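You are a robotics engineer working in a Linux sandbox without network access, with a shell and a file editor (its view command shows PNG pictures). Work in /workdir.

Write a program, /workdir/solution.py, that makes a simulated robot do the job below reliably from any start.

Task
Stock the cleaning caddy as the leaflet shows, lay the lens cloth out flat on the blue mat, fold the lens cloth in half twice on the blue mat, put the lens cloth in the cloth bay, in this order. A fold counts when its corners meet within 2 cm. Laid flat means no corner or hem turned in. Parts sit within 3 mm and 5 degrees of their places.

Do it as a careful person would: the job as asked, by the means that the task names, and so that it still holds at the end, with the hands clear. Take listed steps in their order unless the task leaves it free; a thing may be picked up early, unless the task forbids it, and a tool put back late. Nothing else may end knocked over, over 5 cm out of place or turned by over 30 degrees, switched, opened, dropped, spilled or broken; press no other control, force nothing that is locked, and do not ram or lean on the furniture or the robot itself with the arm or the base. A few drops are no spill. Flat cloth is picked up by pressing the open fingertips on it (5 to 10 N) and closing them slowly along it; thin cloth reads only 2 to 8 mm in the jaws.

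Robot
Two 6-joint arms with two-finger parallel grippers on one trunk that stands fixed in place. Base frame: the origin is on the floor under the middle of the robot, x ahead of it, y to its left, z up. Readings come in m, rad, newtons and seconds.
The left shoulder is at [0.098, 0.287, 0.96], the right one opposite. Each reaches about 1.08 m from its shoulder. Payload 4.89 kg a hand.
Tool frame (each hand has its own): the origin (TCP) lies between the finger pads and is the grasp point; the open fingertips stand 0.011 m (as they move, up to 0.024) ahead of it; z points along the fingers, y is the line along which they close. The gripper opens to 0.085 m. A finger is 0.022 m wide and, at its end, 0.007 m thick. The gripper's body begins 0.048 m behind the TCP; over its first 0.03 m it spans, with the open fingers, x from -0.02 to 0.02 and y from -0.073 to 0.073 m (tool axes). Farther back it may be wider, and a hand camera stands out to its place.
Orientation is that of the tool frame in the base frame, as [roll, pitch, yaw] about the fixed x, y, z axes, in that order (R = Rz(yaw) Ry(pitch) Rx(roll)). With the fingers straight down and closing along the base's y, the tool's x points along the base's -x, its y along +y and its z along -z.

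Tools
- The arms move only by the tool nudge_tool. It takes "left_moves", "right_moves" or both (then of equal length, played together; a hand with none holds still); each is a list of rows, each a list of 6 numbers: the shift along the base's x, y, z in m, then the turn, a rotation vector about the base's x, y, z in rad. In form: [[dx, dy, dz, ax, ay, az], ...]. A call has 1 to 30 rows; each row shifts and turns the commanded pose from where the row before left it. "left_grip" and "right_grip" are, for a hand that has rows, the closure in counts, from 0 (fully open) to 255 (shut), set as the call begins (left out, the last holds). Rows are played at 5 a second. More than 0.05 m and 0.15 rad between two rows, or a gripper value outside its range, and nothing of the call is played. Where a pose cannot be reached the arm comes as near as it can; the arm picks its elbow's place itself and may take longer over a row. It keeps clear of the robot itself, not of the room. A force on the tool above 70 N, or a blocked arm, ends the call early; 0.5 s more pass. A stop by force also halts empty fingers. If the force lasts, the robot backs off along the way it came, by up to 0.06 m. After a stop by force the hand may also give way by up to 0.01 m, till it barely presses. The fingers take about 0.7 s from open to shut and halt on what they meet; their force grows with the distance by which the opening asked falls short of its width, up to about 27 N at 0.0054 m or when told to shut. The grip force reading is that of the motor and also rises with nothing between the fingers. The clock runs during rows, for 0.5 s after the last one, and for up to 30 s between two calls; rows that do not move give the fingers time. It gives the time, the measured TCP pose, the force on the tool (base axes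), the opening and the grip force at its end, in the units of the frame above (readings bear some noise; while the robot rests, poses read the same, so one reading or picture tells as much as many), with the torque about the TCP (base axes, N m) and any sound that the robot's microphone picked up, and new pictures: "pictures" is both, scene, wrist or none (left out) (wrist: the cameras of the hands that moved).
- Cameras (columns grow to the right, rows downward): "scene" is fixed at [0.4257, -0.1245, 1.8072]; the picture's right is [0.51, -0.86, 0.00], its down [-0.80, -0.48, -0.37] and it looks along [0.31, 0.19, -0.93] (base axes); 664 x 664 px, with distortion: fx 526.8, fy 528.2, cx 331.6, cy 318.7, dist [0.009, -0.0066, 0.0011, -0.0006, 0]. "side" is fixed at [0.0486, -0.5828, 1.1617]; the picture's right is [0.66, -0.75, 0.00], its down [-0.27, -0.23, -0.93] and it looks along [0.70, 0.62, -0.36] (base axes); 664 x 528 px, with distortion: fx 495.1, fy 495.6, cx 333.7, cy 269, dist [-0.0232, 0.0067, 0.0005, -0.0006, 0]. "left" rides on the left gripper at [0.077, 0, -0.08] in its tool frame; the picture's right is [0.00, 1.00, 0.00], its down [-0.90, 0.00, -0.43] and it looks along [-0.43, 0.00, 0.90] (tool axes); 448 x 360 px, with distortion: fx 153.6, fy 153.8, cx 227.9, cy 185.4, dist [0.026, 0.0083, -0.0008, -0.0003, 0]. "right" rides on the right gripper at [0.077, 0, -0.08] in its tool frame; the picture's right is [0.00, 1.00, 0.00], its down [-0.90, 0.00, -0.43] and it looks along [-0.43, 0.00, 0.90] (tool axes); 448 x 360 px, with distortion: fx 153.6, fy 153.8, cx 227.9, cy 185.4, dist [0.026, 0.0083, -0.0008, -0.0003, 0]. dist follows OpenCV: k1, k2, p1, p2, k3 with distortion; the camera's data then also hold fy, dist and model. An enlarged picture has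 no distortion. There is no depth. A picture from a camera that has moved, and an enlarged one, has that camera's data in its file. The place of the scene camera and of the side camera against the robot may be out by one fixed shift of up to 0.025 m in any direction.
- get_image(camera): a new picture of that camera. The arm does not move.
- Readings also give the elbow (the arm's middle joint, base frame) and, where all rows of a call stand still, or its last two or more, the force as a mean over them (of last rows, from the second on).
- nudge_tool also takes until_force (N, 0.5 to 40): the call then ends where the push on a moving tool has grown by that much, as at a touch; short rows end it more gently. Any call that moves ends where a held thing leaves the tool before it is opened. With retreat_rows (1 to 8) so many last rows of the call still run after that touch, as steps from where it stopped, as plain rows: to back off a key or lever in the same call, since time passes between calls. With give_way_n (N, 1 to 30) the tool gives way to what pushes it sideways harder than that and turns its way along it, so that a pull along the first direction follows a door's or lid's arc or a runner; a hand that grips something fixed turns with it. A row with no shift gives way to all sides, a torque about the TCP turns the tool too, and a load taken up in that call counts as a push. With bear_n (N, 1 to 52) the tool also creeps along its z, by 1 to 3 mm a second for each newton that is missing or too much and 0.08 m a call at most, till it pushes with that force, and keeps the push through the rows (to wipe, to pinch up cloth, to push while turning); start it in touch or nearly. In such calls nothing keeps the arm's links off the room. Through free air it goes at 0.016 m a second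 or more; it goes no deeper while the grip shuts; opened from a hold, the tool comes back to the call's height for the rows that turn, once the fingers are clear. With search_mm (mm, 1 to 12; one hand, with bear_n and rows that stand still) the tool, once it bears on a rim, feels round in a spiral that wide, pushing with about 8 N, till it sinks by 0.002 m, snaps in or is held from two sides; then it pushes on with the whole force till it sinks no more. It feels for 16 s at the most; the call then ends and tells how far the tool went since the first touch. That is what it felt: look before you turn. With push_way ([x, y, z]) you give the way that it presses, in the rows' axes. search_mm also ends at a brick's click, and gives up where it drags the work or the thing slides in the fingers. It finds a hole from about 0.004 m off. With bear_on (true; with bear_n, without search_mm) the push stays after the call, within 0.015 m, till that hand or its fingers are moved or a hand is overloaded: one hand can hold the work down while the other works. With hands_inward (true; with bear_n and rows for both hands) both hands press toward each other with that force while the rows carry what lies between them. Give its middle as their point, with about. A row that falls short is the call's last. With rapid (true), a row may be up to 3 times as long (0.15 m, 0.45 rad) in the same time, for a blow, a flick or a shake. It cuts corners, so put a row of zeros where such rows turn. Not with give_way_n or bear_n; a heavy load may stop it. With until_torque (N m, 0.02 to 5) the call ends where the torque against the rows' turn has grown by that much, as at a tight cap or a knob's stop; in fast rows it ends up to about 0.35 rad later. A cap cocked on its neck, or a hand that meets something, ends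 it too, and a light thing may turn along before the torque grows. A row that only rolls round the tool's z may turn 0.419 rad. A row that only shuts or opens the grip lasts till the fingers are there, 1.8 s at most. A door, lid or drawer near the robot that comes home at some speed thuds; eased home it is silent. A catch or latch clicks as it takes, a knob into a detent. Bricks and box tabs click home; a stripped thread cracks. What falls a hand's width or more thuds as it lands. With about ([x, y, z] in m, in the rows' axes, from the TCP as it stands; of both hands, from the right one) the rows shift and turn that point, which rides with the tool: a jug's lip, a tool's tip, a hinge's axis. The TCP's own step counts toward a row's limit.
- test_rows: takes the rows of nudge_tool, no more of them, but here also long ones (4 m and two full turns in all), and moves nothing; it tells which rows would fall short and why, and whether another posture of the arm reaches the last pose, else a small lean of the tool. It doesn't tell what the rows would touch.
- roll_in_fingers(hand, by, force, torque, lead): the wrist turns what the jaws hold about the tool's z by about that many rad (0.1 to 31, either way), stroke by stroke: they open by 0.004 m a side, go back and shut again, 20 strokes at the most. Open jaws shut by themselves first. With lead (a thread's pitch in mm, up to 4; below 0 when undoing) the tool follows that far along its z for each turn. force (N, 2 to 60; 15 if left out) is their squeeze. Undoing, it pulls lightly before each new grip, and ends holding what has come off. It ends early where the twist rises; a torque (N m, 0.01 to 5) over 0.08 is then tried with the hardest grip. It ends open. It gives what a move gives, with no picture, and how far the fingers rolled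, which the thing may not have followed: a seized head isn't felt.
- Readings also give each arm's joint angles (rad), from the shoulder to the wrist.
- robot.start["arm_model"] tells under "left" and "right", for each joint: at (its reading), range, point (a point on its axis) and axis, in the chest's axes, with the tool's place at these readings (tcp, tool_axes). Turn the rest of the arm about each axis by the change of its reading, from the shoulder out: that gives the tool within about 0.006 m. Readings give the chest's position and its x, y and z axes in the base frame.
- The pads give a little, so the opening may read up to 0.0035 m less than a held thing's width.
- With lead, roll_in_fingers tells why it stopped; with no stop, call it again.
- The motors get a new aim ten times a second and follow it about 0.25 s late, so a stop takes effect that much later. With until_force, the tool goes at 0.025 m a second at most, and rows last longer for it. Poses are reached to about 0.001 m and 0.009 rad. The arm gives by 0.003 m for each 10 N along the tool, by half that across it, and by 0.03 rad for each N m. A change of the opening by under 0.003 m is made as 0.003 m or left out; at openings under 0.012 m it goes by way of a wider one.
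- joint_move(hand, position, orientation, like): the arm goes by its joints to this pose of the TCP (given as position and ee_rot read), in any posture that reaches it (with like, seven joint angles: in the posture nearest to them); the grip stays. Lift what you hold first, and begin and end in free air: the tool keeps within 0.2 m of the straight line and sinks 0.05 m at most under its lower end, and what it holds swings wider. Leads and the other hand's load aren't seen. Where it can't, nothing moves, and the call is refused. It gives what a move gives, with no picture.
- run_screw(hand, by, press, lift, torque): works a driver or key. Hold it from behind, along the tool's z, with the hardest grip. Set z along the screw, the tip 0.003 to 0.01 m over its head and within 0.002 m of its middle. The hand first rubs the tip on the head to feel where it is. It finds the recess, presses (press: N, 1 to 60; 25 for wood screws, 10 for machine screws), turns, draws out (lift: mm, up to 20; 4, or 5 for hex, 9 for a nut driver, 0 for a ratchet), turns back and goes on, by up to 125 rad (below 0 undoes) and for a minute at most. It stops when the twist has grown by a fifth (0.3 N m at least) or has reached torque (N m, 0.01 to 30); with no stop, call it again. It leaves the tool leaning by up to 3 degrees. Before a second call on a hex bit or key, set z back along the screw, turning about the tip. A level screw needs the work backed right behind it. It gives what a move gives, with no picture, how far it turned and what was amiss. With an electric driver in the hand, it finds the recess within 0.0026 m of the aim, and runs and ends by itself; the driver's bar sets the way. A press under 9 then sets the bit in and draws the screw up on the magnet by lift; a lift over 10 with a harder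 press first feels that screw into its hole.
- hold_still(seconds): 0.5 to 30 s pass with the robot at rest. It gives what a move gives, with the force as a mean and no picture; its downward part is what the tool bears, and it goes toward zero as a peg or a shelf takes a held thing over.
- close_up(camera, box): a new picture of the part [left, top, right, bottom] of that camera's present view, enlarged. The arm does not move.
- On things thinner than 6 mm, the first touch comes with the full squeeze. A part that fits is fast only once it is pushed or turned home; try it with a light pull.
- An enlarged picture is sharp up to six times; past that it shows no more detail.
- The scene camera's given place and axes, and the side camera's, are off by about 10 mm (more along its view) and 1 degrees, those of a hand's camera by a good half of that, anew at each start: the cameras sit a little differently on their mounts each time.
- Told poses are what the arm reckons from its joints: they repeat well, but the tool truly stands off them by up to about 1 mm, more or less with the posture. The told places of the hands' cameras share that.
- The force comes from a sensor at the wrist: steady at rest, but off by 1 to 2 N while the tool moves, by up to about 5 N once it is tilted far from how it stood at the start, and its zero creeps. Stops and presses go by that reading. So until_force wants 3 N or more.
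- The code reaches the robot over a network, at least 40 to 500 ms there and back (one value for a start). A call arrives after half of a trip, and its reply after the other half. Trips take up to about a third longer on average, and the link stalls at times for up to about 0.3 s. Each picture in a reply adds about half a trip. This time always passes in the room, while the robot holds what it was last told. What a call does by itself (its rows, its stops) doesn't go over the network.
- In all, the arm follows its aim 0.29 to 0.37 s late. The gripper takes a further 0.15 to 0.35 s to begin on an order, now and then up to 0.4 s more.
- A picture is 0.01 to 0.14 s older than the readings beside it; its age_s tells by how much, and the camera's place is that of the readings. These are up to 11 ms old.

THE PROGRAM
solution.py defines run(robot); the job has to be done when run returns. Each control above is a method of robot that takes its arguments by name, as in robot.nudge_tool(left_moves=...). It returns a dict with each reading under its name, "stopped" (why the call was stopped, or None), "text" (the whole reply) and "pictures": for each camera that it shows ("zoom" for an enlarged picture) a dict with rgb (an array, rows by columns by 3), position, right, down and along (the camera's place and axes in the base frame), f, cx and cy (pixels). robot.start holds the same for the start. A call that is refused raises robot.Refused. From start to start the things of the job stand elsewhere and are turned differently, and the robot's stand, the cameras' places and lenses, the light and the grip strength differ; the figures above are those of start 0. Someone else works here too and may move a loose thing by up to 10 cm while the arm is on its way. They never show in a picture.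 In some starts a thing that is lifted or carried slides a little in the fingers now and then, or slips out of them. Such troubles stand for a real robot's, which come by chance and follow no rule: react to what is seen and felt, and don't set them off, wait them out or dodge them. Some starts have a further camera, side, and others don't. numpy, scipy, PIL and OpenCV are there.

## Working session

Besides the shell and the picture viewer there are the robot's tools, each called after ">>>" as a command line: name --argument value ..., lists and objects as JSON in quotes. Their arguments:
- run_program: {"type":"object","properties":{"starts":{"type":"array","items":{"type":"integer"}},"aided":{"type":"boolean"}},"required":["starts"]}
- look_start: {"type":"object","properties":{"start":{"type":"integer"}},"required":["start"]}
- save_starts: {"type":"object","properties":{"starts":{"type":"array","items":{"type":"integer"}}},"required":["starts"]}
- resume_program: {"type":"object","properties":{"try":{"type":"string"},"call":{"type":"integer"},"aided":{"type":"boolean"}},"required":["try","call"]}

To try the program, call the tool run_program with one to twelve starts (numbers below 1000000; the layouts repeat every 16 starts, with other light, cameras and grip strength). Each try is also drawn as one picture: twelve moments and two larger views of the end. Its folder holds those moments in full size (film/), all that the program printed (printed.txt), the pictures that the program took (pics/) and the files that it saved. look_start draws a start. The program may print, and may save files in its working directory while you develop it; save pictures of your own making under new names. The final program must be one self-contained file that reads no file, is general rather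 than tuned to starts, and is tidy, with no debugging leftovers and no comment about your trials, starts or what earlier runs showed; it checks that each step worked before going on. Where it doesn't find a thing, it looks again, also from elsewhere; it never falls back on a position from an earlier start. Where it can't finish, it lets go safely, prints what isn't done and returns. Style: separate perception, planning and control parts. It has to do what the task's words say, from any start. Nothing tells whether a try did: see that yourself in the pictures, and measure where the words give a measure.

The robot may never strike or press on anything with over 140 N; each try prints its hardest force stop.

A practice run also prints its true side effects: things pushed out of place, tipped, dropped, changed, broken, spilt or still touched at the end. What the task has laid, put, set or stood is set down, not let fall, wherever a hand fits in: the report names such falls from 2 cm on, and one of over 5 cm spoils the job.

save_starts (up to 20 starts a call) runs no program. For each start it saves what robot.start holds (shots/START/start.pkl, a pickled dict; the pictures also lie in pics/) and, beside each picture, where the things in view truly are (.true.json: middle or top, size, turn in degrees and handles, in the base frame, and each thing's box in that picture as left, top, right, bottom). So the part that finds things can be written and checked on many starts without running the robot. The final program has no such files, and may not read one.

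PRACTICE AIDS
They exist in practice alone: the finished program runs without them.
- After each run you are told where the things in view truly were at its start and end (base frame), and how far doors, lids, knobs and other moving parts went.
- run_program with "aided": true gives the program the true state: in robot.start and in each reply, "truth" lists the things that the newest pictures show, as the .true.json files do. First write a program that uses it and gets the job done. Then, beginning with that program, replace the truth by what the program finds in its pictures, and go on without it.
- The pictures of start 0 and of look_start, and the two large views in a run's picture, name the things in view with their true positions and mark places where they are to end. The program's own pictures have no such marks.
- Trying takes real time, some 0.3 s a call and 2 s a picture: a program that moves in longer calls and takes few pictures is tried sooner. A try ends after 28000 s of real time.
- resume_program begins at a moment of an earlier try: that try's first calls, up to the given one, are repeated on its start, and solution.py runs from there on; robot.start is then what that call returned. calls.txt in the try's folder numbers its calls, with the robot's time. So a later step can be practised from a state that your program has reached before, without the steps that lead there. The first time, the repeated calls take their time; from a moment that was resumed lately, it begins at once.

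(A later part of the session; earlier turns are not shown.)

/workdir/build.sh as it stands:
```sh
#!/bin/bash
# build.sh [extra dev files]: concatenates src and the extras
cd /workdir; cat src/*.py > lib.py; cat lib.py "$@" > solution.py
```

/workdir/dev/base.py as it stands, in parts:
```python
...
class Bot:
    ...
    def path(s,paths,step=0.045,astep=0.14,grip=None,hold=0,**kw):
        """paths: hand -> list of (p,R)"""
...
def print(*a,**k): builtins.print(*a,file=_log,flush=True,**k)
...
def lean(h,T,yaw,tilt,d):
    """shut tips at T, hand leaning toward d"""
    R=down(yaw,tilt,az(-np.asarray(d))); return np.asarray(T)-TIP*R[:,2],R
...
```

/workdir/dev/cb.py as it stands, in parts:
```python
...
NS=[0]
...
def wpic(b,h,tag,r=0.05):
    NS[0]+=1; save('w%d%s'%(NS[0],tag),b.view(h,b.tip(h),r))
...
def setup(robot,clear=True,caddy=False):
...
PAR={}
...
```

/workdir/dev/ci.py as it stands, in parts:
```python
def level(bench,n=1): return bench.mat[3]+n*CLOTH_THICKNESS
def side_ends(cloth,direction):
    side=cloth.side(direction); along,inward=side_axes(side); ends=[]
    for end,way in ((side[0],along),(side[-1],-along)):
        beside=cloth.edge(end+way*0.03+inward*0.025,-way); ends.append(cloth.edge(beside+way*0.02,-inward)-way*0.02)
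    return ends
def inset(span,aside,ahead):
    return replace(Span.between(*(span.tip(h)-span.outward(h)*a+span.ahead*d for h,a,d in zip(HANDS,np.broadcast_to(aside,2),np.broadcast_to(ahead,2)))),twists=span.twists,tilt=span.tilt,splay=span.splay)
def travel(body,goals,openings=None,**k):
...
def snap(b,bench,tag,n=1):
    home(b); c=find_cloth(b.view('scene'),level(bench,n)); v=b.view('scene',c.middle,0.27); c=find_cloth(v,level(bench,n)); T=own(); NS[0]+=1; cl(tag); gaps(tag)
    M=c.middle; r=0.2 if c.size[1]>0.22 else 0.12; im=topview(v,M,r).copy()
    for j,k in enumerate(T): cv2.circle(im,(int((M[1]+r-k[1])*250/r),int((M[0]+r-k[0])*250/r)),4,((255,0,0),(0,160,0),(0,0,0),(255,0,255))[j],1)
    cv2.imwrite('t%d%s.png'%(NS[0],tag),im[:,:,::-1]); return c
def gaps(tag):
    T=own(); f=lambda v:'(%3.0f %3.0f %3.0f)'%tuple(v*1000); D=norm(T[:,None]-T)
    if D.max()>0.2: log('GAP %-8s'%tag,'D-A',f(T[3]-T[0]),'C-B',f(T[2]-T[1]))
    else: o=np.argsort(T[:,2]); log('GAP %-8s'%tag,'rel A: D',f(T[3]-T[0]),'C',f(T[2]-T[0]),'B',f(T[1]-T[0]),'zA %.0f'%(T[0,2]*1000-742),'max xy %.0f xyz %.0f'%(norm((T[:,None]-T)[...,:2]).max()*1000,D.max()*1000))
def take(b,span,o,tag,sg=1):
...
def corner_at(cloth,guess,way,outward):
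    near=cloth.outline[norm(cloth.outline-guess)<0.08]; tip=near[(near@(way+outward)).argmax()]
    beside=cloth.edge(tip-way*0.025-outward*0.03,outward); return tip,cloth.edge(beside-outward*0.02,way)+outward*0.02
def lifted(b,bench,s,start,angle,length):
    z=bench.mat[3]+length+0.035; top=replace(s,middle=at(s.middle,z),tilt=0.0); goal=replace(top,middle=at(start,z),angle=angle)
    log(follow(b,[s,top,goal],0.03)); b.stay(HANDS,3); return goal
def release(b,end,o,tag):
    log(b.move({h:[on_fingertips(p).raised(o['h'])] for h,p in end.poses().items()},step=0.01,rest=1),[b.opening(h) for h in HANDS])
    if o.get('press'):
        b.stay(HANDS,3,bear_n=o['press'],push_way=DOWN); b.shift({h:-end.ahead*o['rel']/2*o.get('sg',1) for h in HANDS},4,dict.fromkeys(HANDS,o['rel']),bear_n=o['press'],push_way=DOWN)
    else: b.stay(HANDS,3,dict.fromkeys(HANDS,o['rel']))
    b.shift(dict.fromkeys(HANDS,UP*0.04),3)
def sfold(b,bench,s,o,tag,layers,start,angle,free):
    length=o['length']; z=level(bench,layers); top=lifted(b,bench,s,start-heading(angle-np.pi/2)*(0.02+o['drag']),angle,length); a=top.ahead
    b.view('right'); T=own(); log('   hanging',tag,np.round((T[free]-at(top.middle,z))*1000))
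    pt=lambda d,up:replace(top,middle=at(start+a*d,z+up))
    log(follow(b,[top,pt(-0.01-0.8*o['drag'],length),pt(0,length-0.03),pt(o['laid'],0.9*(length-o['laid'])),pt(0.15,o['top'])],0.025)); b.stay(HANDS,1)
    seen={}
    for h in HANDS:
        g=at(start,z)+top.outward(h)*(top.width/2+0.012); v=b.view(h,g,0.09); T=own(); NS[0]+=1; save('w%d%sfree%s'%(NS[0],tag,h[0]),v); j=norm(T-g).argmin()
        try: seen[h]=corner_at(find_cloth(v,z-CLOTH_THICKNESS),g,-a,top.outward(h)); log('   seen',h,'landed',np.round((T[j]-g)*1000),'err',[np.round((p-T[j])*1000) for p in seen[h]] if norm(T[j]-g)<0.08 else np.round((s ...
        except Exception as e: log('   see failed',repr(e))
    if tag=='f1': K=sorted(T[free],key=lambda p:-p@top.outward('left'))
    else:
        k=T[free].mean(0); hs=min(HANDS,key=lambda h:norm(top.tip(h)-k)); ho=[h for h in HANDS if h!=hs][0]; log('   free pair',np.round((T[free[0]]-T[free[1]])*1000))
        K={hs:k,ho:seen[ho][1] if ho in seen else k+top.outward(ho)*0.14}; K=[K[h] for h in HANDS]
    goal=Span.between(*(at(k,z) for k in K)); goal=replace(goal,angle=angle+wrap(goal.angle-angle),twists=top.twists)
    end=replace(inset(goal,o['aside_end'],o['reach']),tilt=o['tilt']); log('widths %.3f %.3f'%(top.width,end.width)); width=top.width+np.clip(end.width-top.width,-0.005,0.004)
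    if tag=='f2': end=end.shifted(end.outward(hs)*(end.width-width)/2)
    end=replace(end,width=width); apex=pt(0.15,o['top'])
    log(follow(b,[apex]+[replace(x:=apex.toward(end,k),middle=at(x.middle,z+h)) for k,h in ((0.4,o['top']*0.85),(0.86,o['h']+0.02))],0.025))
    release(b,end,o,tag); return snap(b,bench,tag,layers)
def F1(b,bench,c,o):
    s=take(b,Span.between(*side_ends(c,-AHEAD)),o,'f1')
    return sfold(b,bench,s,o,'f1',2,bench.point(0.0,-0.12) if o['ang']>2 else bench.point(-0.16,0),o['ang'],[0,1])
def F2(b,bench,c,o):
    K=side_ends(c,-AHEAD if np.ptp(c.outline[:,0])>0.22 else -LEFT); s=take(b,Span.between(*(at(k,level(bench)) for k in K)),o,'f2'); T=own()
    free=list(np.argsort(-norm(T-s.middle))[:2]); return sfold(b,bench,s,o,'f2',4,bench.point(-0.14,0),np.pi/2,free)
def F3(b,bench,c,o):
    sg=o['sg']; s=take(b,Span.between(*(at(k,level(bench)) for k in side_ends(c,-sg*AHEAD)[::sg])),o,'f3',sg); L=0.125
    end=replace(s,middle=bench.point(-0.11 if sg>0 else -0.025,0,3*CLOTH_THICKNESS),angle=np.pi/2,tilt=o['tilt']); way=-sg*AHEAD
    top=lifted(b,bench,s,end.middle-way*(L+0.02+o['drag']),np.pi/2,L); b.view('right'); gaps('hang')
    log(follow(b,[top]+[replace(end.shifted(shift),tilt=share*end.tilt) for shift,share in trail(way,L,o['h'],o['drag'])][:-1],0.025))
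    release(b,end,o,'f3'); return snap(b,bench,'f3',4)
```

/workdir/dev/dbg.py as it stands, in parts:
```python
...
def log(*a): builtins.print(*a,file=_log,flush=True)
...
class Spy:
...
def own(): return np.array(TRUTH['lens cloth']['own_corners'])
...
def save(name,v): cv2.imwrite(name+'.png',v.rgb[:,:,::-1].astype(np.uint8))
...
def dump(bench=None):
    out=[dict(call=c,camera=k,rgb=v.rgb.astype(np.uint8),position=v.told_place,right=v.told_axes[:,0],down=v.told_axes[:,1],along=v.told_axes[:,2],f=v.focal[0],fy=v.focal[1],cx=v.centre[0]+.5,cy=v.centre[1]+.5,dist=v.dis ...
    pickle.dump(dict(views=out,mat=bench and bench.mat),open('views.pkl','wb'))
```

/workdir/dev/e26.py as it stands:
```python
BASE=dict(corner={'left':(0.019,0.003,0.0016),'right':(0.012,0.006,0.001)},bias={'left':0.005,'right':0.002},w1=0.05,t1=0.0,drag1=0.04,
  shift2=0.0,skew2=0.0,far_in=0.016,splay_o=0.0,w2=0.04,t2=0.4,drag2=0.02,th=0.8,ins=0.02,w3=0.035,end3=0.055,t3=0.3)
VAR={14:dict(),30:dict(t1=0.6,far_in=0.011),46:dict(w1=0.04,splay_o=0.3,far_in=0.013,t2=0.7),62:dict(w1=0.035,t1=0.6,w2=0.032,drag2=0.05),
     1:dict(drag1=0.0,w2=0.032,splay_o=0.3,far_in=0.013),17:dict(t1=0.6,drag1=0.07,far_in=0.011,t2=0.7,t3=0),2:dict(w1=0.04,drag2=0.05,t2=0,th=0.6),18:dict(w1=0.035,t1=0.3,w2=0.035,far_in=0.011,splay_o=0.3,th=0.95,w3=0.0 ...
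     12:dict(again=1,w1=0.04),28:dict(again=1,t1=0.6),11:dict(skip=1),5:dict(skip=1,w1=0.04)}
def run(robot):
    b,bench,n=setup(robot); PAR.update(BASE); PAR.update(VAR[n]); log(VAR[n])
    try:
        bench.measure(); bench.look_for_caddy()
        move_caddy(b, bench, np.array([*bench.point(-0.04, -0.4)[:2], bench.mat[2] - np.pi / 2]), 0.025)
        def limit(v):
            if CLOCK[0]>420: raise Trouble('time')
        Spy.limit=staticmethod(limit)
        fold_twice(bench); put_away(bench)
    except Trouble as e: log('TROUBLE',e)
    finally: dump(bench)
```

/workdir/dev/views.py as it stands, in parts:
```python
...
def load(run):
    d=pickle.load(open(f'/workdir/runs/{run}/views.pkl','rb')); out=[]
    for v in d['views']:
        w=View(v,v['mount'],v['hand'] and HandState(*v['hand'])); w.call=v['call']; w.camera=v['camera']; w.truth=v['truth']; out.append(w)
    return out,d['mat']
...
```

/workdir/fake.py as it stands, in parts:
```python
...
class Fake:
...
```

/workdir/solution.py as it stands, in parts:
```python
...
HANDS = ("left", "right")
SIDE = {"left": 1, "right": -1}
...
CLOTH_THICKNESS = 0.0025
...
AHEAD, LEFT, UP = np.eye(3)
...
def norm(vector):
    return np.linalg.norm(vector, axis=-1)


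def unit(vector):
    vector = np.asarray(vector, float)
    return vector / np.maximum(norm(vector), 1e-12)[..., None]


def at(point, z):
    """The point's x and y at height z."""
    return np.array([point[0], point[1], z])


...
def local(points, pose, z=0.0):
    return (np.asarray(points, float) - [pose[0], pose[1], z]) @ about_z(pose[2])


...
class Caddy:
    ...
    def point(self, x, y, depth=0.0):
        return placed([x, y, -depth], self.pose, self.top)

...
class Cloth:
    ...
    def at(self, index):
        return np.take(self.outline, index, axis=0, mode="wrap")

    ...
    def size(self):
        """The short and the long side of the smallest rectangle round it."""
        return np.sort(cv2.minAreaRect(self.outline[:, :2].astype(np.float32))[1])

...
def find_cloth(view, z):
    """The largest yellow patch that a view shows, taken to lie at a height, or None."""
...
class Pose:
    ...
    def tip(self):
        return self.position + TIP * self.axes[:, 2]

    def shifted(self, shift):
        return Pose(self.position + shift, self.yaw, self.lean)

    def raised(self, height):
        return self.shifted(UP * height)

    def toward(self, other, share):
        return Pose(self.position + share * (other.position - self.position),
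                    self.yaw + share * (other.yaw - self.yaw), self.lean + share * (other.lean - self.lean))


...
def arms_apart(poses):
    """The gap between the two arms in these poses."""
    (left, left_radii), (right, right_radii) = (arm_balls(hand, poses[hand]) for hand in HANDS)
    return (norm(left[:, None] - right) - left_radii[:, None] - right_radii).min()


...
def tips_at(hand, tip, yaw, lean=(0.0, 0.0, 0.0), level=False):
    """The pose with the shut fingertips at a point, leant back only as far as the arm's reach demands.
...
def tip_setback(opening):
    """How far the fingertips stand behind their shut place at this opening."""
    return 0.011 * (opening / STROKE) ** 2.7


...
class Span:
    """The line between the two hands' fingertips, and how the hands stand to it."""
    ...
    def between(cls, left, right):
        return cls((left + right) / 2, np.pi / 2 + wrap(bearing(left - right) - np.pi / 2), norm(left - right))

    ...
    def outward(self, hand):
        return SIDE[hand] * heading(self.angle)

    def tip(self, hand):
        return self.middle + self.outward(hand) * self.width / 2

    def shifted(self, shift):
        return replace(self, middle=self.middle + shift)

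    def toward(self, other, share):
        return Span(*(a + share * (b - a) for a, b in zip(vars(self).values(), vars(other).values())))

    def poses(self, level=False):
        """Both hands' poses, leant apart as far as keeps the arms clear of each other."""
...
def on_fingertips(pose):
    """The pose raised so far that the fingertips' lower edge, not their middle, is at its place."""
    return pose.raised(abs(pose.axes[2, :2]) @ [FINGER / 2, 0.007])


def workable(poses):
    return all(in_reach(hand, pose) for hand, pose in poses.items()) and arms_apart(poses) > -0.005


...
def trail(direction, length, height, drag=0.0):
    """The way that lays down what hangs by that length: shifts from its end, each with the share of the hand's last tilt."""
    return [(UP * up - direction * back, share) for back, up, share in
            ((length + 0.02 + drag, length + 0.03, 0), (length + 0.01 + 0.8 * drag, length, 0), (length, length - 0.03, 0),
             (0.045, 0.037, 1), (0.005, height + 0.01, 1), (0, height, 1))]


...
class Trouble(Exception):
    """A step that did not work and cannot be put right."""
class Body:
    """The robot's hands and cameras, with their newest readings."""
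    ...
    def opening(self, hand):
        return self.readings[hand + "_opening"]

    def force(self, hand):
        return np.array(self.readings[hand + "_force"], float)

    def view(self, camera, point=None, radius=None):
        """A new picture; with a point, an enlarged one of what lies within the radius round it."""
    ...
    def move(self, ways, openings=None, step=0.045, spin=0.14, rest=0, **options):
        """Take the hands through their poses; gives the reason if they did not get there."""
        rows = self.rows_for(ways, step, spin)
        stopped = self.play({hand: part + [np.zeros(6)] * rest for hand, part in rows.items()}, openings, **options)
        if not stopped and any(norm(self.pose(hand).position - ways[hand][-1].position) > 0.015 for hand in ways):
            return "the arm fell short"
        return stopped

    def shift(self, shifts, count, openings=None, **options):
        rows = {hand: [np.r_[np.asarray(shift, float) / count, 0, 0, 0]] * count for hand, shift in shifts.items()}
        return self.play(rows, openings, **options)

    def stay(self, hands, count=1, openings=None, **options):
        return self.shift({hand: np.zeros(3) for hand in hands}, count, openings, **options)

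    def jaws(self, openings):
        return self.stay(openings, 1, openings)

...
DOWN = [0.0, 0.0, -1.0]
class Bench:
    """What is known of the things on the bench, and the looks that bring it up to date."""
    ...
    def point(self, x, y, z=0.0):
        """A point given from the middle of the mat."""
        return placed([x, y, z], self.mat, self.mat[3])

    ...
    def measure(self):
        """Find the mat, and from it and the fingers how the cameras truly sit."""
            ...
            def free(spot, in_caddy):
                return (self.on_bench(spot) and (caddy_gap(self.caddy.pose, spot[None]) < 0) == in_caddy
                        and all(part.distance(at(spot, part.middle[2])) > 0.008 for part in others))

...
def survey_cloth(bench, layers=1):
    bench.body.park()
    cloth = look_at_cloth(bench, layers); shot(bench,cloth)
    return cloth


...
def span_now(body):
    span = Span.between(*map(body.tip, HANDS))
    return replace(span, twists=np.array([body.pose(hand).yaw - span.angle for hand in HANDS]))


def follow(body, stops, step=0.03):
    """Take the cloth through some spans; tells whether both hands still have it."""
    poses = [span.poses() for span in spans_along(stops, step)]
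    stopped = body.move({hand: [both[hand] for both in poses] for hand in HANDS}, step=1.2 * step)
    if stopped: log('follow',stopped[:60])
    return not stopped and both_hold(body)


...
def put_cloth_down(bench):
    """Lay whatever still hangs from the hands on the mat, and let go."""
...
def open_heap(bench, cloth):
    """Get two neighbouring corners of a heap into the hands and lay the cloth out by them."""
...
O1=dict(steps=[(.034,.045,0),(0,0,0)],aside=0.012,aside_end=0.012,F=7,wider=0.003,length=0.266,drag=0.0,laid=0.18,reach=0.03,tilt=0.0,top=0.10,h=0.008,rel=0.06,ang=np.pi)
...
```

View /workdir/v/a.png

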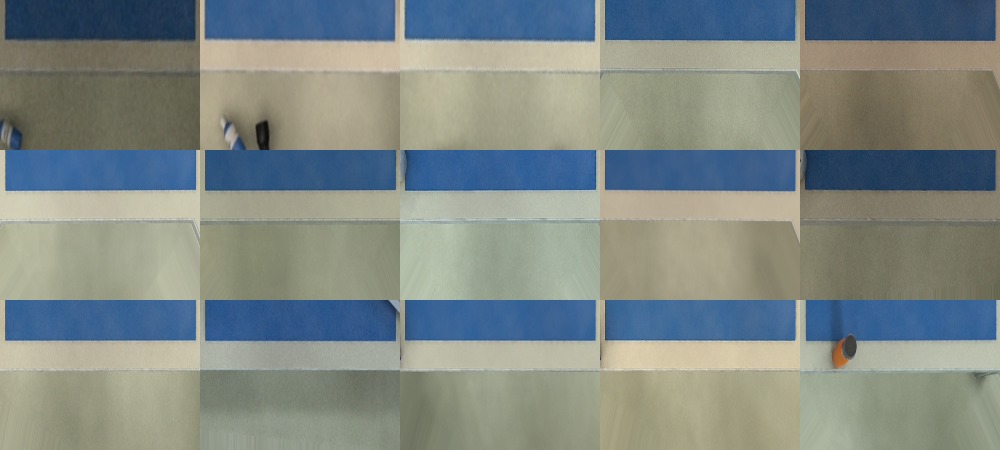

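```bash
cd /workdir && python3 - <<'E'
s=open('dev/ci.py').read()
a=s.index('def release('); b=s.index('def sfold(')
s=s[:a]+'''def release(b,end,o,tag,way=None):
    log(b.move({h:[on_fingertips(p).raised(o['h'])] for h,p in end.poses().items()},step=0.01,rest=1),[b.opening(h) for h in HANDS])
    b.stay(HANDS,3,dict.fromkeys(HANDS,o['rel']))
    if o.get('slide'): d,up=o['slide']; b.shift(dict.fromkeys(HANDS,way*d+UP*up),6)
    b.shift(dict.fromkeys(HANDS,UP*0.04),3)
'''+s[b:]
s=s.replace("release(b,end,o,tag); return snap","release(b,end,o,tag,-a); return snap").replace("inset(goal,o['aside_end'],o['reach'])","inset(goal,o['aside_end'],np.array(o['reach']))")
s=s[:s.index('def F1(')]+'''def F1(b,bench,c,o):
    s=take(b,Span.between(*side_ends(c,-AHEAD)),o,'f1')
    return sfold(b,bench,s,o,'f1',2,bench.point(o['x'],np.clip(-bench.mat[1],-0.1,0.1)-0.055),np.pi,[0,1])
def pinch_log(b,tag):
    wpic(b,'right',tag+'R'); wpic(b,'left',tag+'L'); T=own()
    log('PINCH',tag,[b.opening(h) for h in HANDS],*['ABCD'[j]+h[0]+str(np.round((T[j]-b.tip(h))*1000)) for h in HANDS for j in range(4) if norm(T[j]-b.tip(h))<0.07])
def F2(b,bench,c,o):
    K=[at(k,level(bench)) for k in side_ends(c,-AHEAD)]; Q=[at(k,level(bench)) for k in side_ends(c,AHEAD)[::-1]]; T=own(); free=list(np.argsort(-T[:,0])[:2]); held=[j for j in range(4) if j not in free]
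    log('   near',[np.round(local(k,bench.mat)[:2],3) for k in K],'stack err',np.round((K[1]-T[held].mean(0))*1000),'far err',np.round((Q[1]-T[free].mean(0))*1000)); z=level(bench,4)
    off=np.array([0,0.006]) # the sharp corner's share
    if o['face']:
        depth=np.array([-0.22-local(k,bench.mat)[0] for k in K]); g=inset(Span.between(*K),o['aside'],0)
        s=replace(Span.between(*(at(g.tip(h)+AHEAD*(d+o['dx']),bench.height+o['z']) for h,d in zip(HANDS,depth))),tilt=-o['th']); reach=depth+o['dx']+o['reach']
        P=s.poses(); B=s.shifted(-AHEAD*0.055).poses(); log('depth',depth,travel(b,{h:p.raised(0.09) for h,p in B.items()},dict.fromkeys(HANDS,o['w'])))
        log(b.move({h:[B[h],P[h]] for h in HANDS},step=0.02,rest=1),[b.force(h) for h in HANDS]); b.jaws(dict.fromkeys(HANDS,0.02)); b.jaws(dict.fromkeys(HANDS,0.0)); log([b.force(h) for h in HANDS])
        b.shift(dict.fromkeys(HANDS,UP*0.02),2); s=s.shifted(UP*0.02); pinch_log(b,'f2')
    else:
        s=take(b,Span.between(*K),o,'f2'); s1=s.shifted(UP*0.03); s2=s1.shifted(-AHEAD*0.08); follow(b,[s,s1,s2],0.02); s=s2; Q=[q-AHEAD*0.09 for q in Q]; reach=np.array(o['reach'])
    def target(Q):
        goal=Span.between(*(at(q,z) for q in Q)); end=replace(inset(goal,o['aside'],-reach),tilt=o['tilt']); width=s.width+np.clip(end.width-s.width,-0.004,0.003)
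        return replace(end.shifted(end.outward('right')*(end.width-width)/2),width=width)
    arc=lambda end,ks:[replace(x:=s.toward(end,k),middle=at(x.middle,z+h)) for k,h in ks]; top=o['top']
    first=arc(target(Q),((0.12,top*0.5),(0.3,top*0.85),(0.5,top))); log(follow(b,[s]+first,0.025)); b.stay(HANDS,1); seen={}
    for h,g in zip(HANDS,Q):
        v=b.view(h,g,0.09); T=own(); NS[0]+=1; save('w%df2free%s'%(NS[0],h[0]),v)
        try: seen[h]=corner_at(find_cloth(v,level(bench)),g,AHEAD,SIDE[h]*LEFT)[1]; log('   seen',h,'moved',np.round((seen[h]-g)*1000),'err',np.round((seen[h]-T[free].mean(0))*1000))
        except Exception as e: log('   see failed',repr(e)); seen[h]=g
    log('   free pair',np.round((T[free[0]]-T[free[1]])*1000))
    end=target([seen['left'],T[free].mean(0)+LEFT*o['dy']]); log(follow(b,first[-1:]+arc(end,((0.7,top*0.85),(0.93,o['h']+0.02))),0.025))
    release(b,end,o,'f2',AHEAD); log('   end tips',[np.round((end.tip(h)-T[free].mean(0))*1000) for h in HANDS]); return snap(b,bench,'f2',4)
def F3(b,bench,c,o):
    m=o['mode']; z=bench.mat[3]; M=c.middle; L=0.12
    cor=lambda x,y:at(np.mean(corner_at(c,M+(AHEAD*x+LEFT*y)*0.075,AHEAD*x,LEFT*y),axis=0),z)
    diag=lambda x,y,d:cor(x,y)-unit(AHEAD*x+LEFT*y)*(d-0.011)
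    if m=='far': s=replace(Span.between(diag(1,1,o['d2']),diag(1,-1,o['d'])),twists=np.array([-1.25*np.pi,np.pi/4])); W=dict(left=o['w2'],right=o['w']); sg=-1
    if m=='near': s=replace(Span.between(diag(-1,1,o['d2']),diag(-1,-1,o['d2'])),twists=np.array([-0.75*np.pi,-np.pi/4])); W=dict(left=o['w2'],right=o['w2']); sg=1
    if m=='right': s=replace(Span.between(cor(-1,-1)+AHEAD*0.024+LEFT*0.016,diag(1,-1,o['d'])),twists=np.array([-np.pi,-np.pi/4]),splay=np.array([0.45,0])); s.twists=s.twists+np.pi-s.angle; W=dict(left=0.06,right=o['w']); sg=1
    P={h:on_fingertips(p) for h,p in s.poses(m!='far').items()}; log('span',s.middle,'%.2f %.3f'%(s.angle,s.width),workable(P),arms_apart(P),[p.lean[:2] for p in P.values()],'corner err',np.round((own()-cor(1,-1))[:,:2]*1000).tolist())
    log(travel(b,{h:tips_at(h,p.tip+UP*0.08,p.yaw,p.lean) for h,p in P.items()},W))
    log(b.move({h:[p.raised(0.03),p.raised(0.002+0.006*(m=='right' and h=='left')-tip_setback(W[h]))] for h,p in P.items()},step=0.02)); b.stay(HANDS,4,bear_n=o['F'],push_way=DOWN)
    for k in o['close']: b.stay(HANDS,2,{h:W[h]*k for h in HANDS},bear_n=o['F'],push_way=DOWN)
    n=span_now(b); s=replace(n,twists=s.twists,splay=s.splay).shifted(UP*0.02); b.shift(dict.fromkeys(HANDS,UP*0.02),2); pinch_log(b,'f3')
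    way=-sg*AHEAD; end=replace(s,middle=bench.point(-0.09 if sg>0 else 0.035,np.clip(-bench.mat[1],-0.1,0.1),3*CLOTH_THICKNESS),angle=np.pi/2,tilt=0.0,splay=np.zeros(2))
    top=lifted(b,bench,replace(s,width=s.width+o['wider']),end.middle-way*(L+0.02),np.pi/2,L); b.view('right'); gaps('hang'); end=replace(end,width=top.width)
    log(follow(b,[top]+[end.shifted(shift) for shift,share in trail(way,L,o['h'])][:-1],0.025))
    release(b,end,o,'f3',way); return snap(b,bench,'f3',4)
'''
open('dev/cj.py','w').write(s)
open('dev/e31.py','w').write('''O1=dict(steps=[(.034,.045,0),(0,0,0)],aside=0.012,aside_end=0.012,F=7,wider=0.003,length=0.266,drag=0.0,laid=0.18,reach=(0.014,0.026),tilt=0.0,top=0.10,h=0.015,rel=0.06,x=-0.093)
R1=dict(rel=0.012,slide=(0.04,0.004),h=0.004,reach=(0.02,0.031)); R2=dict(h=0.025,reach=(0.01,0.02)); R3=dict(rel=0.02,slide=(0.045,0.0),h=0.001,reach=(0.022,0.033)); R4=dict(steps=[(.028,.04,0),(0,0,0)],reach=(0.01,0.022))
FA=dict(face=1,aside=(0.018,0.022),th=1.0,dx=0.0,z=0.004,w=0.05,reach=0.0,tilt=0.3,top=0.115,h=0.006,rel=0.05,dy=-0.006)
FB=dict(face=0,steps=[(.02,.04,.06),(.04,.04,.06),(0,0,.06)],aside=(0.02,0.022),F=7,wider=0.0,reach=(0.034,0.034),tilt=0.3,top=0.10,h=0.004,rel=0.014,slide=(0.045,0.005),dy=-0.006)
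TS=dict(mode='far',d=0.03,w=0.08,d2=0.024,w2=0.07,F=5,close=(0.5,0),wider=0.0,h=0.006,rel=0.06); TR=dict(TS,mode='right'); TC=dict(TS,mode='near')
exec(open('/workdir/dev/e26.py').read().split('VAR=')[0])
B1=[(.018,.036,.09),(.036,.036,.09),(0,0,.09)]; X=dict(x=0.0)
VAR={1:({},FA,[TS,TC]),17:(R1,dict(FA,th=1.25),[TR,TS]),33:(R2,dict(FA,rel=0.012,slide=(0.035,0.003)),[dict(TS,d=0.036,w=0.085),TR]),49:(dict(R3,**X),FB,[TS,TC]),
     14:(R3,dict(FA,th=0.8,tilt=0.6),[TC,TS]),30:(R4,dict(FA,h=0.014),[dict(TR,d=0.036,w=0.085),TC]),46:(dict(R1,**X),dict(FB,steps=B1,rel=0.022,slide=(0.05,0.0),h=0.002),[TR,TS]),62:(dict(R1,x=-0.1),dict(FA,rel=0.02,slide=(0.04,0),h=0.003),[dict(TS,d=0.025,w=0.07,close=(0,)),TR]),
     78:(dict(R2,**X),dict(FB,slide=(0.045,0.015),h=0.002,tilt=0),[dict(TC,d2=0.03,w2=0.08),TS]),2:(R1,FA,[TS,TC]),18:({},dict(FA,th=1.25,h=0.012,rel=0.07),[TR,TS]),34:(R3,dict(FA,rel=0.014,slide=(0.035,0.003)),[dict(TS,d=0.036,w=0.085,d2=0.03,w2=0.08),TC])}
def run(robot):
    b,bench,n=setup(robot); PAR.update(BASE); o1,o2,o3=VAR[n]; log(VAR[n])
    try:
        bench.measure()
        def limit(v):
            if CLOCK[0]>330: raise Trouble('time')
        Spy.limit=staticmethod(limit)
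        for _ in range(2):
            open_heap(bench,survey_cloth(bench)); put_cloth_down(bench); c=snap(b,bench,'r1')
            if c.spread>0.8: break
        else: return
        c=F1(b,bench,c,dict(O1,**o1))
        if c.size[0]<0.2: c=F2(b,bench,c,o2)
        for o in o3:
            if c.size[1]<0.2: c=F3(b,bench,c,o)
    except Trouble as e: log('TROUBLE',e)
    finally: dump(bench)
''')
E
./build.sh dev/dbg.py dev/cb.py dev/cj.py dev/e31.py; cat > /tmp/dry.py <<'E'
import sys,os; sys.path.insert(0,'/workdir'); os.chdir('/tmp/dry_start1')
from fake import *
exec(open('/workdir/solution.py').read())
f=Fake('037_start2'); S=[v for v in f.V if v['camera']=='scene']
b=Body(Spy(f)); bench=Bench(b); bench.mat=pickle.load(open('/workdir/runs/037_start2/views.pkl','rb'))['mat']
def getc(v): f.cur=v; return find_cloth(b.view('scene',bench.point(0,0),0.2),0.745)
cs=[(v,getc(v)) for v in S if v['truth'].get('lens cloth') and v['call']>40]
def show(tag):
    print(tag,f.t); 
    for p,R_ in f.trace: print('  ',np.round(p['left'],3),np.round(p['right'],3),np.round(R_['right'][:,2],2))
    f.trace.clear()
v,c=[(v,c) for v,c in cs if c and c.spread>0.9][1]; f.cur=v; F1(b,bench,c,dict(O1,**R1)); f.trace.clear()
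v,c=[(v,c) for v,c in cs if c and c.size[0]<0.18 and c.size[1]>0.26][-1]; f.cur=v; F2(b,bench,c,FB); show('FB'); bench.mat[0]+=0.09; F2(b,bench,c,FA); show('FA'); bench.mat[0]-=0.09
v,c=[(v,c) for v,c in cs if c and c.size[1]<0.2][1]; f.cur=v
for o in (TS,TR,TC): F3(b,bench,c,o); show(o['mode'])
E
python3 /tmp/dry.py | cut -c1-100 | head -90; cut -c1-220 /tmp/dry_start1/log.txt | grep -vE "^(True|None|   travel)" | tail -42
```

```text
FB 83.60000000000002
   [ 0.72  -0.097  0.848] [ 0.723 -0.2    0.848] [ 0.06  0.04 -1.  ]
   [ 0.72  -0.097  0.771] [ 0.723 -0.2    0.771] [ 0.06  0.04 -1.  ]
   [ 0.72  -0.097  0.771] [ 0.723 -0.2    0.771] [ 0.06  0.04 -1.  ]
   [ 0.76  -0.096  0.771] [ 0.763 -0.199  0.771] [ 0.06  0.04 -1.  ]
   [ 0.76  -0.096  0.771] [ 0.763 -0.199  0.771] [ 0.06  0.04 -1.  ]
   [ 0.76  -0.096  0.791] [ 0.763 -0.199  0.791] [ 0.06  0.04 -1.  ]
   [ 0.68  -0.096  0.821] [ 0.683 -0.199  0.821] [ 0.06  0.04 -1.  ]
   [ 0.793 -0.093  0.875] [ 0.791 -0.195  0.875] [-0.12  0.   -0.99]
   [ 0.793 -0.093  0.875] [ 0.791 -0.195  0.875] [-0.12  0.   -0.99]
   [ 0.871 -0.092  0.798] [ 0.835 -0.19   0.798] [-0.24  0.12 -0.96]
   [ 0.884 -0.092  0.781] [ 0.846 -0.19   0.78 ] [-0.26  0.14 -0.96]
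   [ 0.884 -0.092  0.781] [ 0.846 -0.19   0.78 ] [-0.26  0.14 -0.96]
   [ 0.929 -0.092  0.786] [ 0.891 -0.19   0.785] [-0.26  0.14 -0.96]
   [ 0.929 -0.092  0.826] [ 0.891 -0.19   0.825] [-0.26  0.14 -0.96]
   [ 0.929 -0.092  0.902] [ 0.891 -0.19   0.902] [-0.26  0.14 -0.96]
   [0.42 0.5  1.05] [ 0.42 -0.5   1.05] [-0.  0. -1.]
FA 109.40000000000002
   [ 0.665 -0.095  0.846] [ 0.663 -0.2    0.846] [ 0.84  0.02 -0.54]
   [ 0.72  -0.095  0.756] [ 0.718 -0.2    0.756] [ 0.84  0.02 -0.54]
   [ 0.72  -0.095  0.756] [ 0.718 -0.2    0.756] [ 0.84  0.02 -0.54]
   [ 0.72  -0.095  0.756] [ 0.718 -0.2    0.756] [ 0.84  0.02 -0.54]
   [ 0.72  -0.095  0.776] [ 0.718 -0.2    0.776] [ 0.84  0.02 -0.54]
   [ 0.866 -0.093  0.889] [ 0.862 -0.197  0.889] [ 0.34  0.03 -0.94]
   [ 0.866 -0.093  0.889] [ 0.862 -0.197  0.889] [ 0.34  0.03 -0.94]
   [ 0.975 -0.085  0.794] [ 0.974 -0.197  0.801] [ 0.17  0.06 -0.98]
   [ 0.989 -0.083  0.777] [ 0.991 -0.198  0.783] [ 0.22  0.08 -0.97]
   [ 0.989 -0.083  0.777] [ 0.991 -0.198  0.783] [ 0.22  0.08 -0.97]
   [ 0.989 -0.083  0.817] [ 0.991 -0.198  0.823] [ 0.22  0.08 -0.97]
   [ 0.989 -0.083  0.896] [ 0.991 -0.198  0.902] [ 0.22  0.08 -0.97]
   [0.42 0.5  1.05] [ 0.42 -0.5   1.05] [ 0.  0. -1.]
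far 137.8
   [ 0.811 -0.013  0.845] [ 0.839 -0.14   0.845] [-0. -0. -1.]
   [ 0.811 -0.013  0.76 ] [ 0.839 -0.14   0.758] [-0. -0. -1.]
   [ 0.811 -0.013  0.76 ] [ 0.839 -0.14   0.758] [-0. -0. -1.]
   [ 0.811 -0.013  0.76 ] [ 0.839 -0.14   0.758] [-0. -0. -1.]
   [ 0.811 -0.013  0.76 ] [ 0.839 -0.14   0.758] [-0. -0. -1.]
   [ 0.811 -0.013  0.78 ] [ 0.839 -0.14   0.778] [-0. -0. -1.]
   [0.764 0.065 0.92 ] [ 0.764 -0.065  0.92 ] [-0. -0. -1.]
   [0.764 0.065 0.92 ] [ 0.764 -0.065  0.92 ] [-0. -0. -1.]
   [0.898 0.065 0.788] [ 0.898 -0.065  0.788] [ 0.04  0.01 -1.  ]
   [0.903 0.065 0.779] [ 0.903 -0.066  0.779] [ 0.06  0.01 -1.  ]
   [0.903 0.065 0.779] [ 0.903 -0.066  0.779] [ 0.06  0.01 -1.  ]
   [0.903 0.065 0.819] [ 0.903 -0.066  0.819] [ 0.06  0.01 -1.  ]
   [0.903 0.065 0.903] [ 0.903 -0.066  0.903] [ 0.06  0.01 -1.  ]
   [0.42 0.5  1.05] [ 0.42 -0.5   1.05] [-0.  0. -1.]
right 172.2
   [0.42 0.5  1.05] [ 0.839 -0.14   0.845] [ 0. -0. -1.]
   [ 0.719 -0.153  0.848] [ 0.839 -0.14   0.845] [ 0. -0. -1.]
   [ 0.719 -0.153  0.771] [ 0.839 -0.14   0.758] [ 0. -0. -1.]
   [ 0.719 -0.153  0.771] [ 0.839 -0.14   0.758] [ 0. -0. -1.]
   [ 0.719 -0.153  0.771] [ 0.839 -0.14   0.758] [ 0. -0. -1.]
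   [ 0.719 -0.153  0.771] [ 0.839 -0.14   0.758] [ 0. -0. -1.]
   [ 0.719 -0.153  0.791] [ 0.839 -0.14   0.778] [ 0. -0. -1.]
   [0.918 0.066 0.918] [ 0.915 -0.057  0.919] [ 0.19  0.05 -0.98]
   [0.918 0.066 0.918] [ 0.915 -0.057  0.919] [ 0.19  0.05 -0.98]
   [0.784 0.057 0.788] [ 0.784 -0.056  0.788] [-0.    0.04 -1.  ]
   [0.779 0.057 0.779] [ 0.779 -0.056  0.779] [-0.    0.04 -1.  ]
   [0.779 0.057 0.779] [ 0.779 -0.056  0.779] [-0.    0.04 -1.  ]
   [0.779 0.057 0.819] [ 0.779 -0.056  0.819] [-0.    0.04 -1.  ]
   [0.779 0.057 0.903] [ 0.779 -0.056  0.903] [-0.    0.04 -1.  ]
   [0.42 0.5  1.05] [ 0.42 -0.5   1.05] [-0.  0. -1.]
near 199.8
   [ 0.689 -0.032  0.845] [ 0.714 -0.159  0.845] [-0. -0. -1.]
   [ 0.689 -0.032  0.76 ] [ 0.714 -0.159  0.76 ] [-0. -0. -1.]
   [ 0.689 -0.032  0.76 ] [ 0.714 -0.159  0.76 ] [-0. -0. -1.]
   [ 0.689 -0.032  0.76 ] [ 0.714 -0.159  0.76 ] [-0. -0. -1.]
   [ 0.689 -0.032  0.76 ] [ 0.714 -0.159  0.76 ] [-0. -0. -1.]
   [ 0.689 -0.032  0.78 ] [ 0.714 -0.159  0.78 ] [-0. -0. -1.]
   [0.915 0.066 0.92 ] [ 0.915 -0.065  0.92 ] [ 0.17  0.04 -0.98]
   [0.915 0.066 0.92 ] [ 0.915 -0.065  0.92 ] [ 0.17  0.04 -0.98]
   [0.784 0.065 0.788] [ 0.784 -0.064  0.788] [-0.  0. -1.]
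   [0.779 0.065 0.778] [ 0.779 -0.064  0.778] [-0.  0. -1.]
   [0.779 0.065 0.778] [ 0.779 -0.064  0.778] [-0.  0. -1.]
   [0.779 0.065 0.818] [ 0.779 -0.064  0.818] [-0.  0. -1.]
   [0.779 0.065 0.903] [ 0.779 -0.064  0.903] [-0.  0. -1.]
   [0.42 0.5  1.05] [ 0.42 -0.5   1.05] [ 0.  0. -1.]
PINCH f1 [0.0035, 0.0035] Dl[-10.  24. -24.] Cr[-17.  -2. -16.]
   hanging f1 [[ 235.  149.    6.]
 [ 231. -141.    0.]]
   see failed ValueError('attempt to get argmax of an empty sequence')
   see failed ValueError('attempt to get argmax of an empty sequence')
widths 0.272 0.266
[40 52] f1 cloth [[1.011, 0.074, 0.753], [1.007, -0.216, 0.747], [0.706, -0.218, 0.751], [0.712, 0.077, 0.743]] 1.0 0.753
GAP f1       D-A (-299   3 -10) C-B (-301  -2   4)
   near [array([-0.148, -0.004]), array([-0.143, -0.147])] stack err [  17. -151.   -3.] far err [   4. -146.   -6.]
span [ 0.7231 -0.1487  0.7444] 1.60 0.102 True 0.01110453654712995
PINCH f2 [0.0035, 0.0035] Ar[-52. -20. -22.] Dr[-51.   2. -19.]
   see failed ValueError('attempt to get argmax of an empty sequence')
   see failed ValueError('attempt to get argmax of an empty sequence')
   free pair [-293.   -4.   -5.]
   end tips [array([ 31., 121.,   3.]), array([-19.,  30.,   3.])]
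[62 84] f2 cloth [[0.713, -0.218, 0.746], [1.006, -0.214, 0.751], [1.005, -0.213, 0.752], [0.714, -0.196, 0.749]] 0.5 0.761
GAP f2       D-A (  1  22   3) C-B ( -1   1   1)
   near [array([-0.238, -0.004]), array([-0.233, -0.148])] stack err [ 12. -14.  -3.] far err [ 7. -3. -7.]
depth [0.0181 0.0129] None
[array([0., 0., 0.]), array([0., 0., 0.])]
PINCH f2 [0.0035, 0.0035] Ar[-25. -18. -18.] Dr[-24.   4. -15.]
   see failed ValueError('attempt to get argmax of an empty sequence')
   see failed ValueError('attempt to get argmax of an empty sequence')
   free pair [ 1. -1. -1.]
   end tips [array([  3., 122.,   0.]), array([-9., 18.,  0.])]
[81 109] f2 cloth [[0.713, -0.218, 0.746], [1.006, -0.214, 0.751], [1.005, -0.213, 0.752], [0.714, -0.196, 0.749]] 0.5 0.761
GAP f2       D-A (  1  22   3) C-B ( -1   1   1)
span [ 0.825  -0.0763  0.7419] 1.79 0.130 True 0.009572988982405065 [array([-0.,  0.]), array([0., 0.])] corner err [[-139.0, -65.0], [154.0, -61.0], [153.0, -60.0], [-138.0, -43.0]]
PINCH f3 [0.0035, 0.0035]
GAP hang     rel A: D ( -1  21  16) C ( 15   7  -1) B ( 13   6   3) zA 2 max xy 21 xyz 27
[100 138] f3 cloth [[0.7, -0.167, 0.744], [0.713, -0.161, 0.747], [0.715, -0.16, 0.743], [0.699, -0.146, 0.76]] 0.27 0.773
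GAP f3       rel A: D ( -1  21  16) C ( 15   7  -1) B ( 13   6   3) zA 2 max xy 21 xyz 27
span [ 0.784  -0.146   0.7419] 3.25 0.110 True 0.01332265265863243 [array([ 0.0493, -0.4473]), array([-0.,  0.])] corner err [[-152.0, -14.0], [-139.0, -8.0], [-137.0, -7.0], [-153.0, 7.0]]
PINCH f3 [0.0035, 0.0035] Al[-29. -15. -27.] Bl[-16.  -9. -24.] Cl[-14.  -8. -28.] Dl[-30.   6. -11.]
GAP hang     rel A: D ( -1  21  16) C ( 15   7  -1) B ( 13   6   3) zA 2 max xy 21 xyz 27
[120 172] f3 cloth [[0.7, -0.167, 0.744], [0.713, -0.161, 0.747], [0.715, -0.16, 0.743], [0.699, -0.146, 0.76]] 0.27 0.773
GAP f3       rel A: D ( -1  21  16) C ( 15   7  -1) B ( 13   6   3) zA 2 max xy 21 xyz 27
span [ 0.7019 -0.0954  0.7419] 1.76 0.129 True 0.008739007405097941 [array([-0.,  0.]), array([0., 0.])] corner err [[-152.0, -14.0], [-139.0, -8.0], [-137.0, -7.0], [-153.0, 7.0]]
PINCH f3 [0.0035, 0.0035] Ar[-14.  -8. -13.] Br[ -1.  -2. -10.] Cr[  1.  -1. -14.] Dr[-15.  13.   3.]
GAP hang     rel A: D ( -1  21  16) C ( 15   7  -1) B ( 13   6   3) zA 2 max xy 21 xyz 27
[139 200] f3 cloth [[0.7, -0.167, 0.744], [0.713, -0.161, 0.747], [0.715, -0.16, 0.743], [0.699, -0.146, 0.76]] 0.27 0.773
GAP f3       rel A: D ( -1  21  16) C ( 15   7  -1) B ( 13   6   3) zA 2 max xy 21 xyz 27
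```

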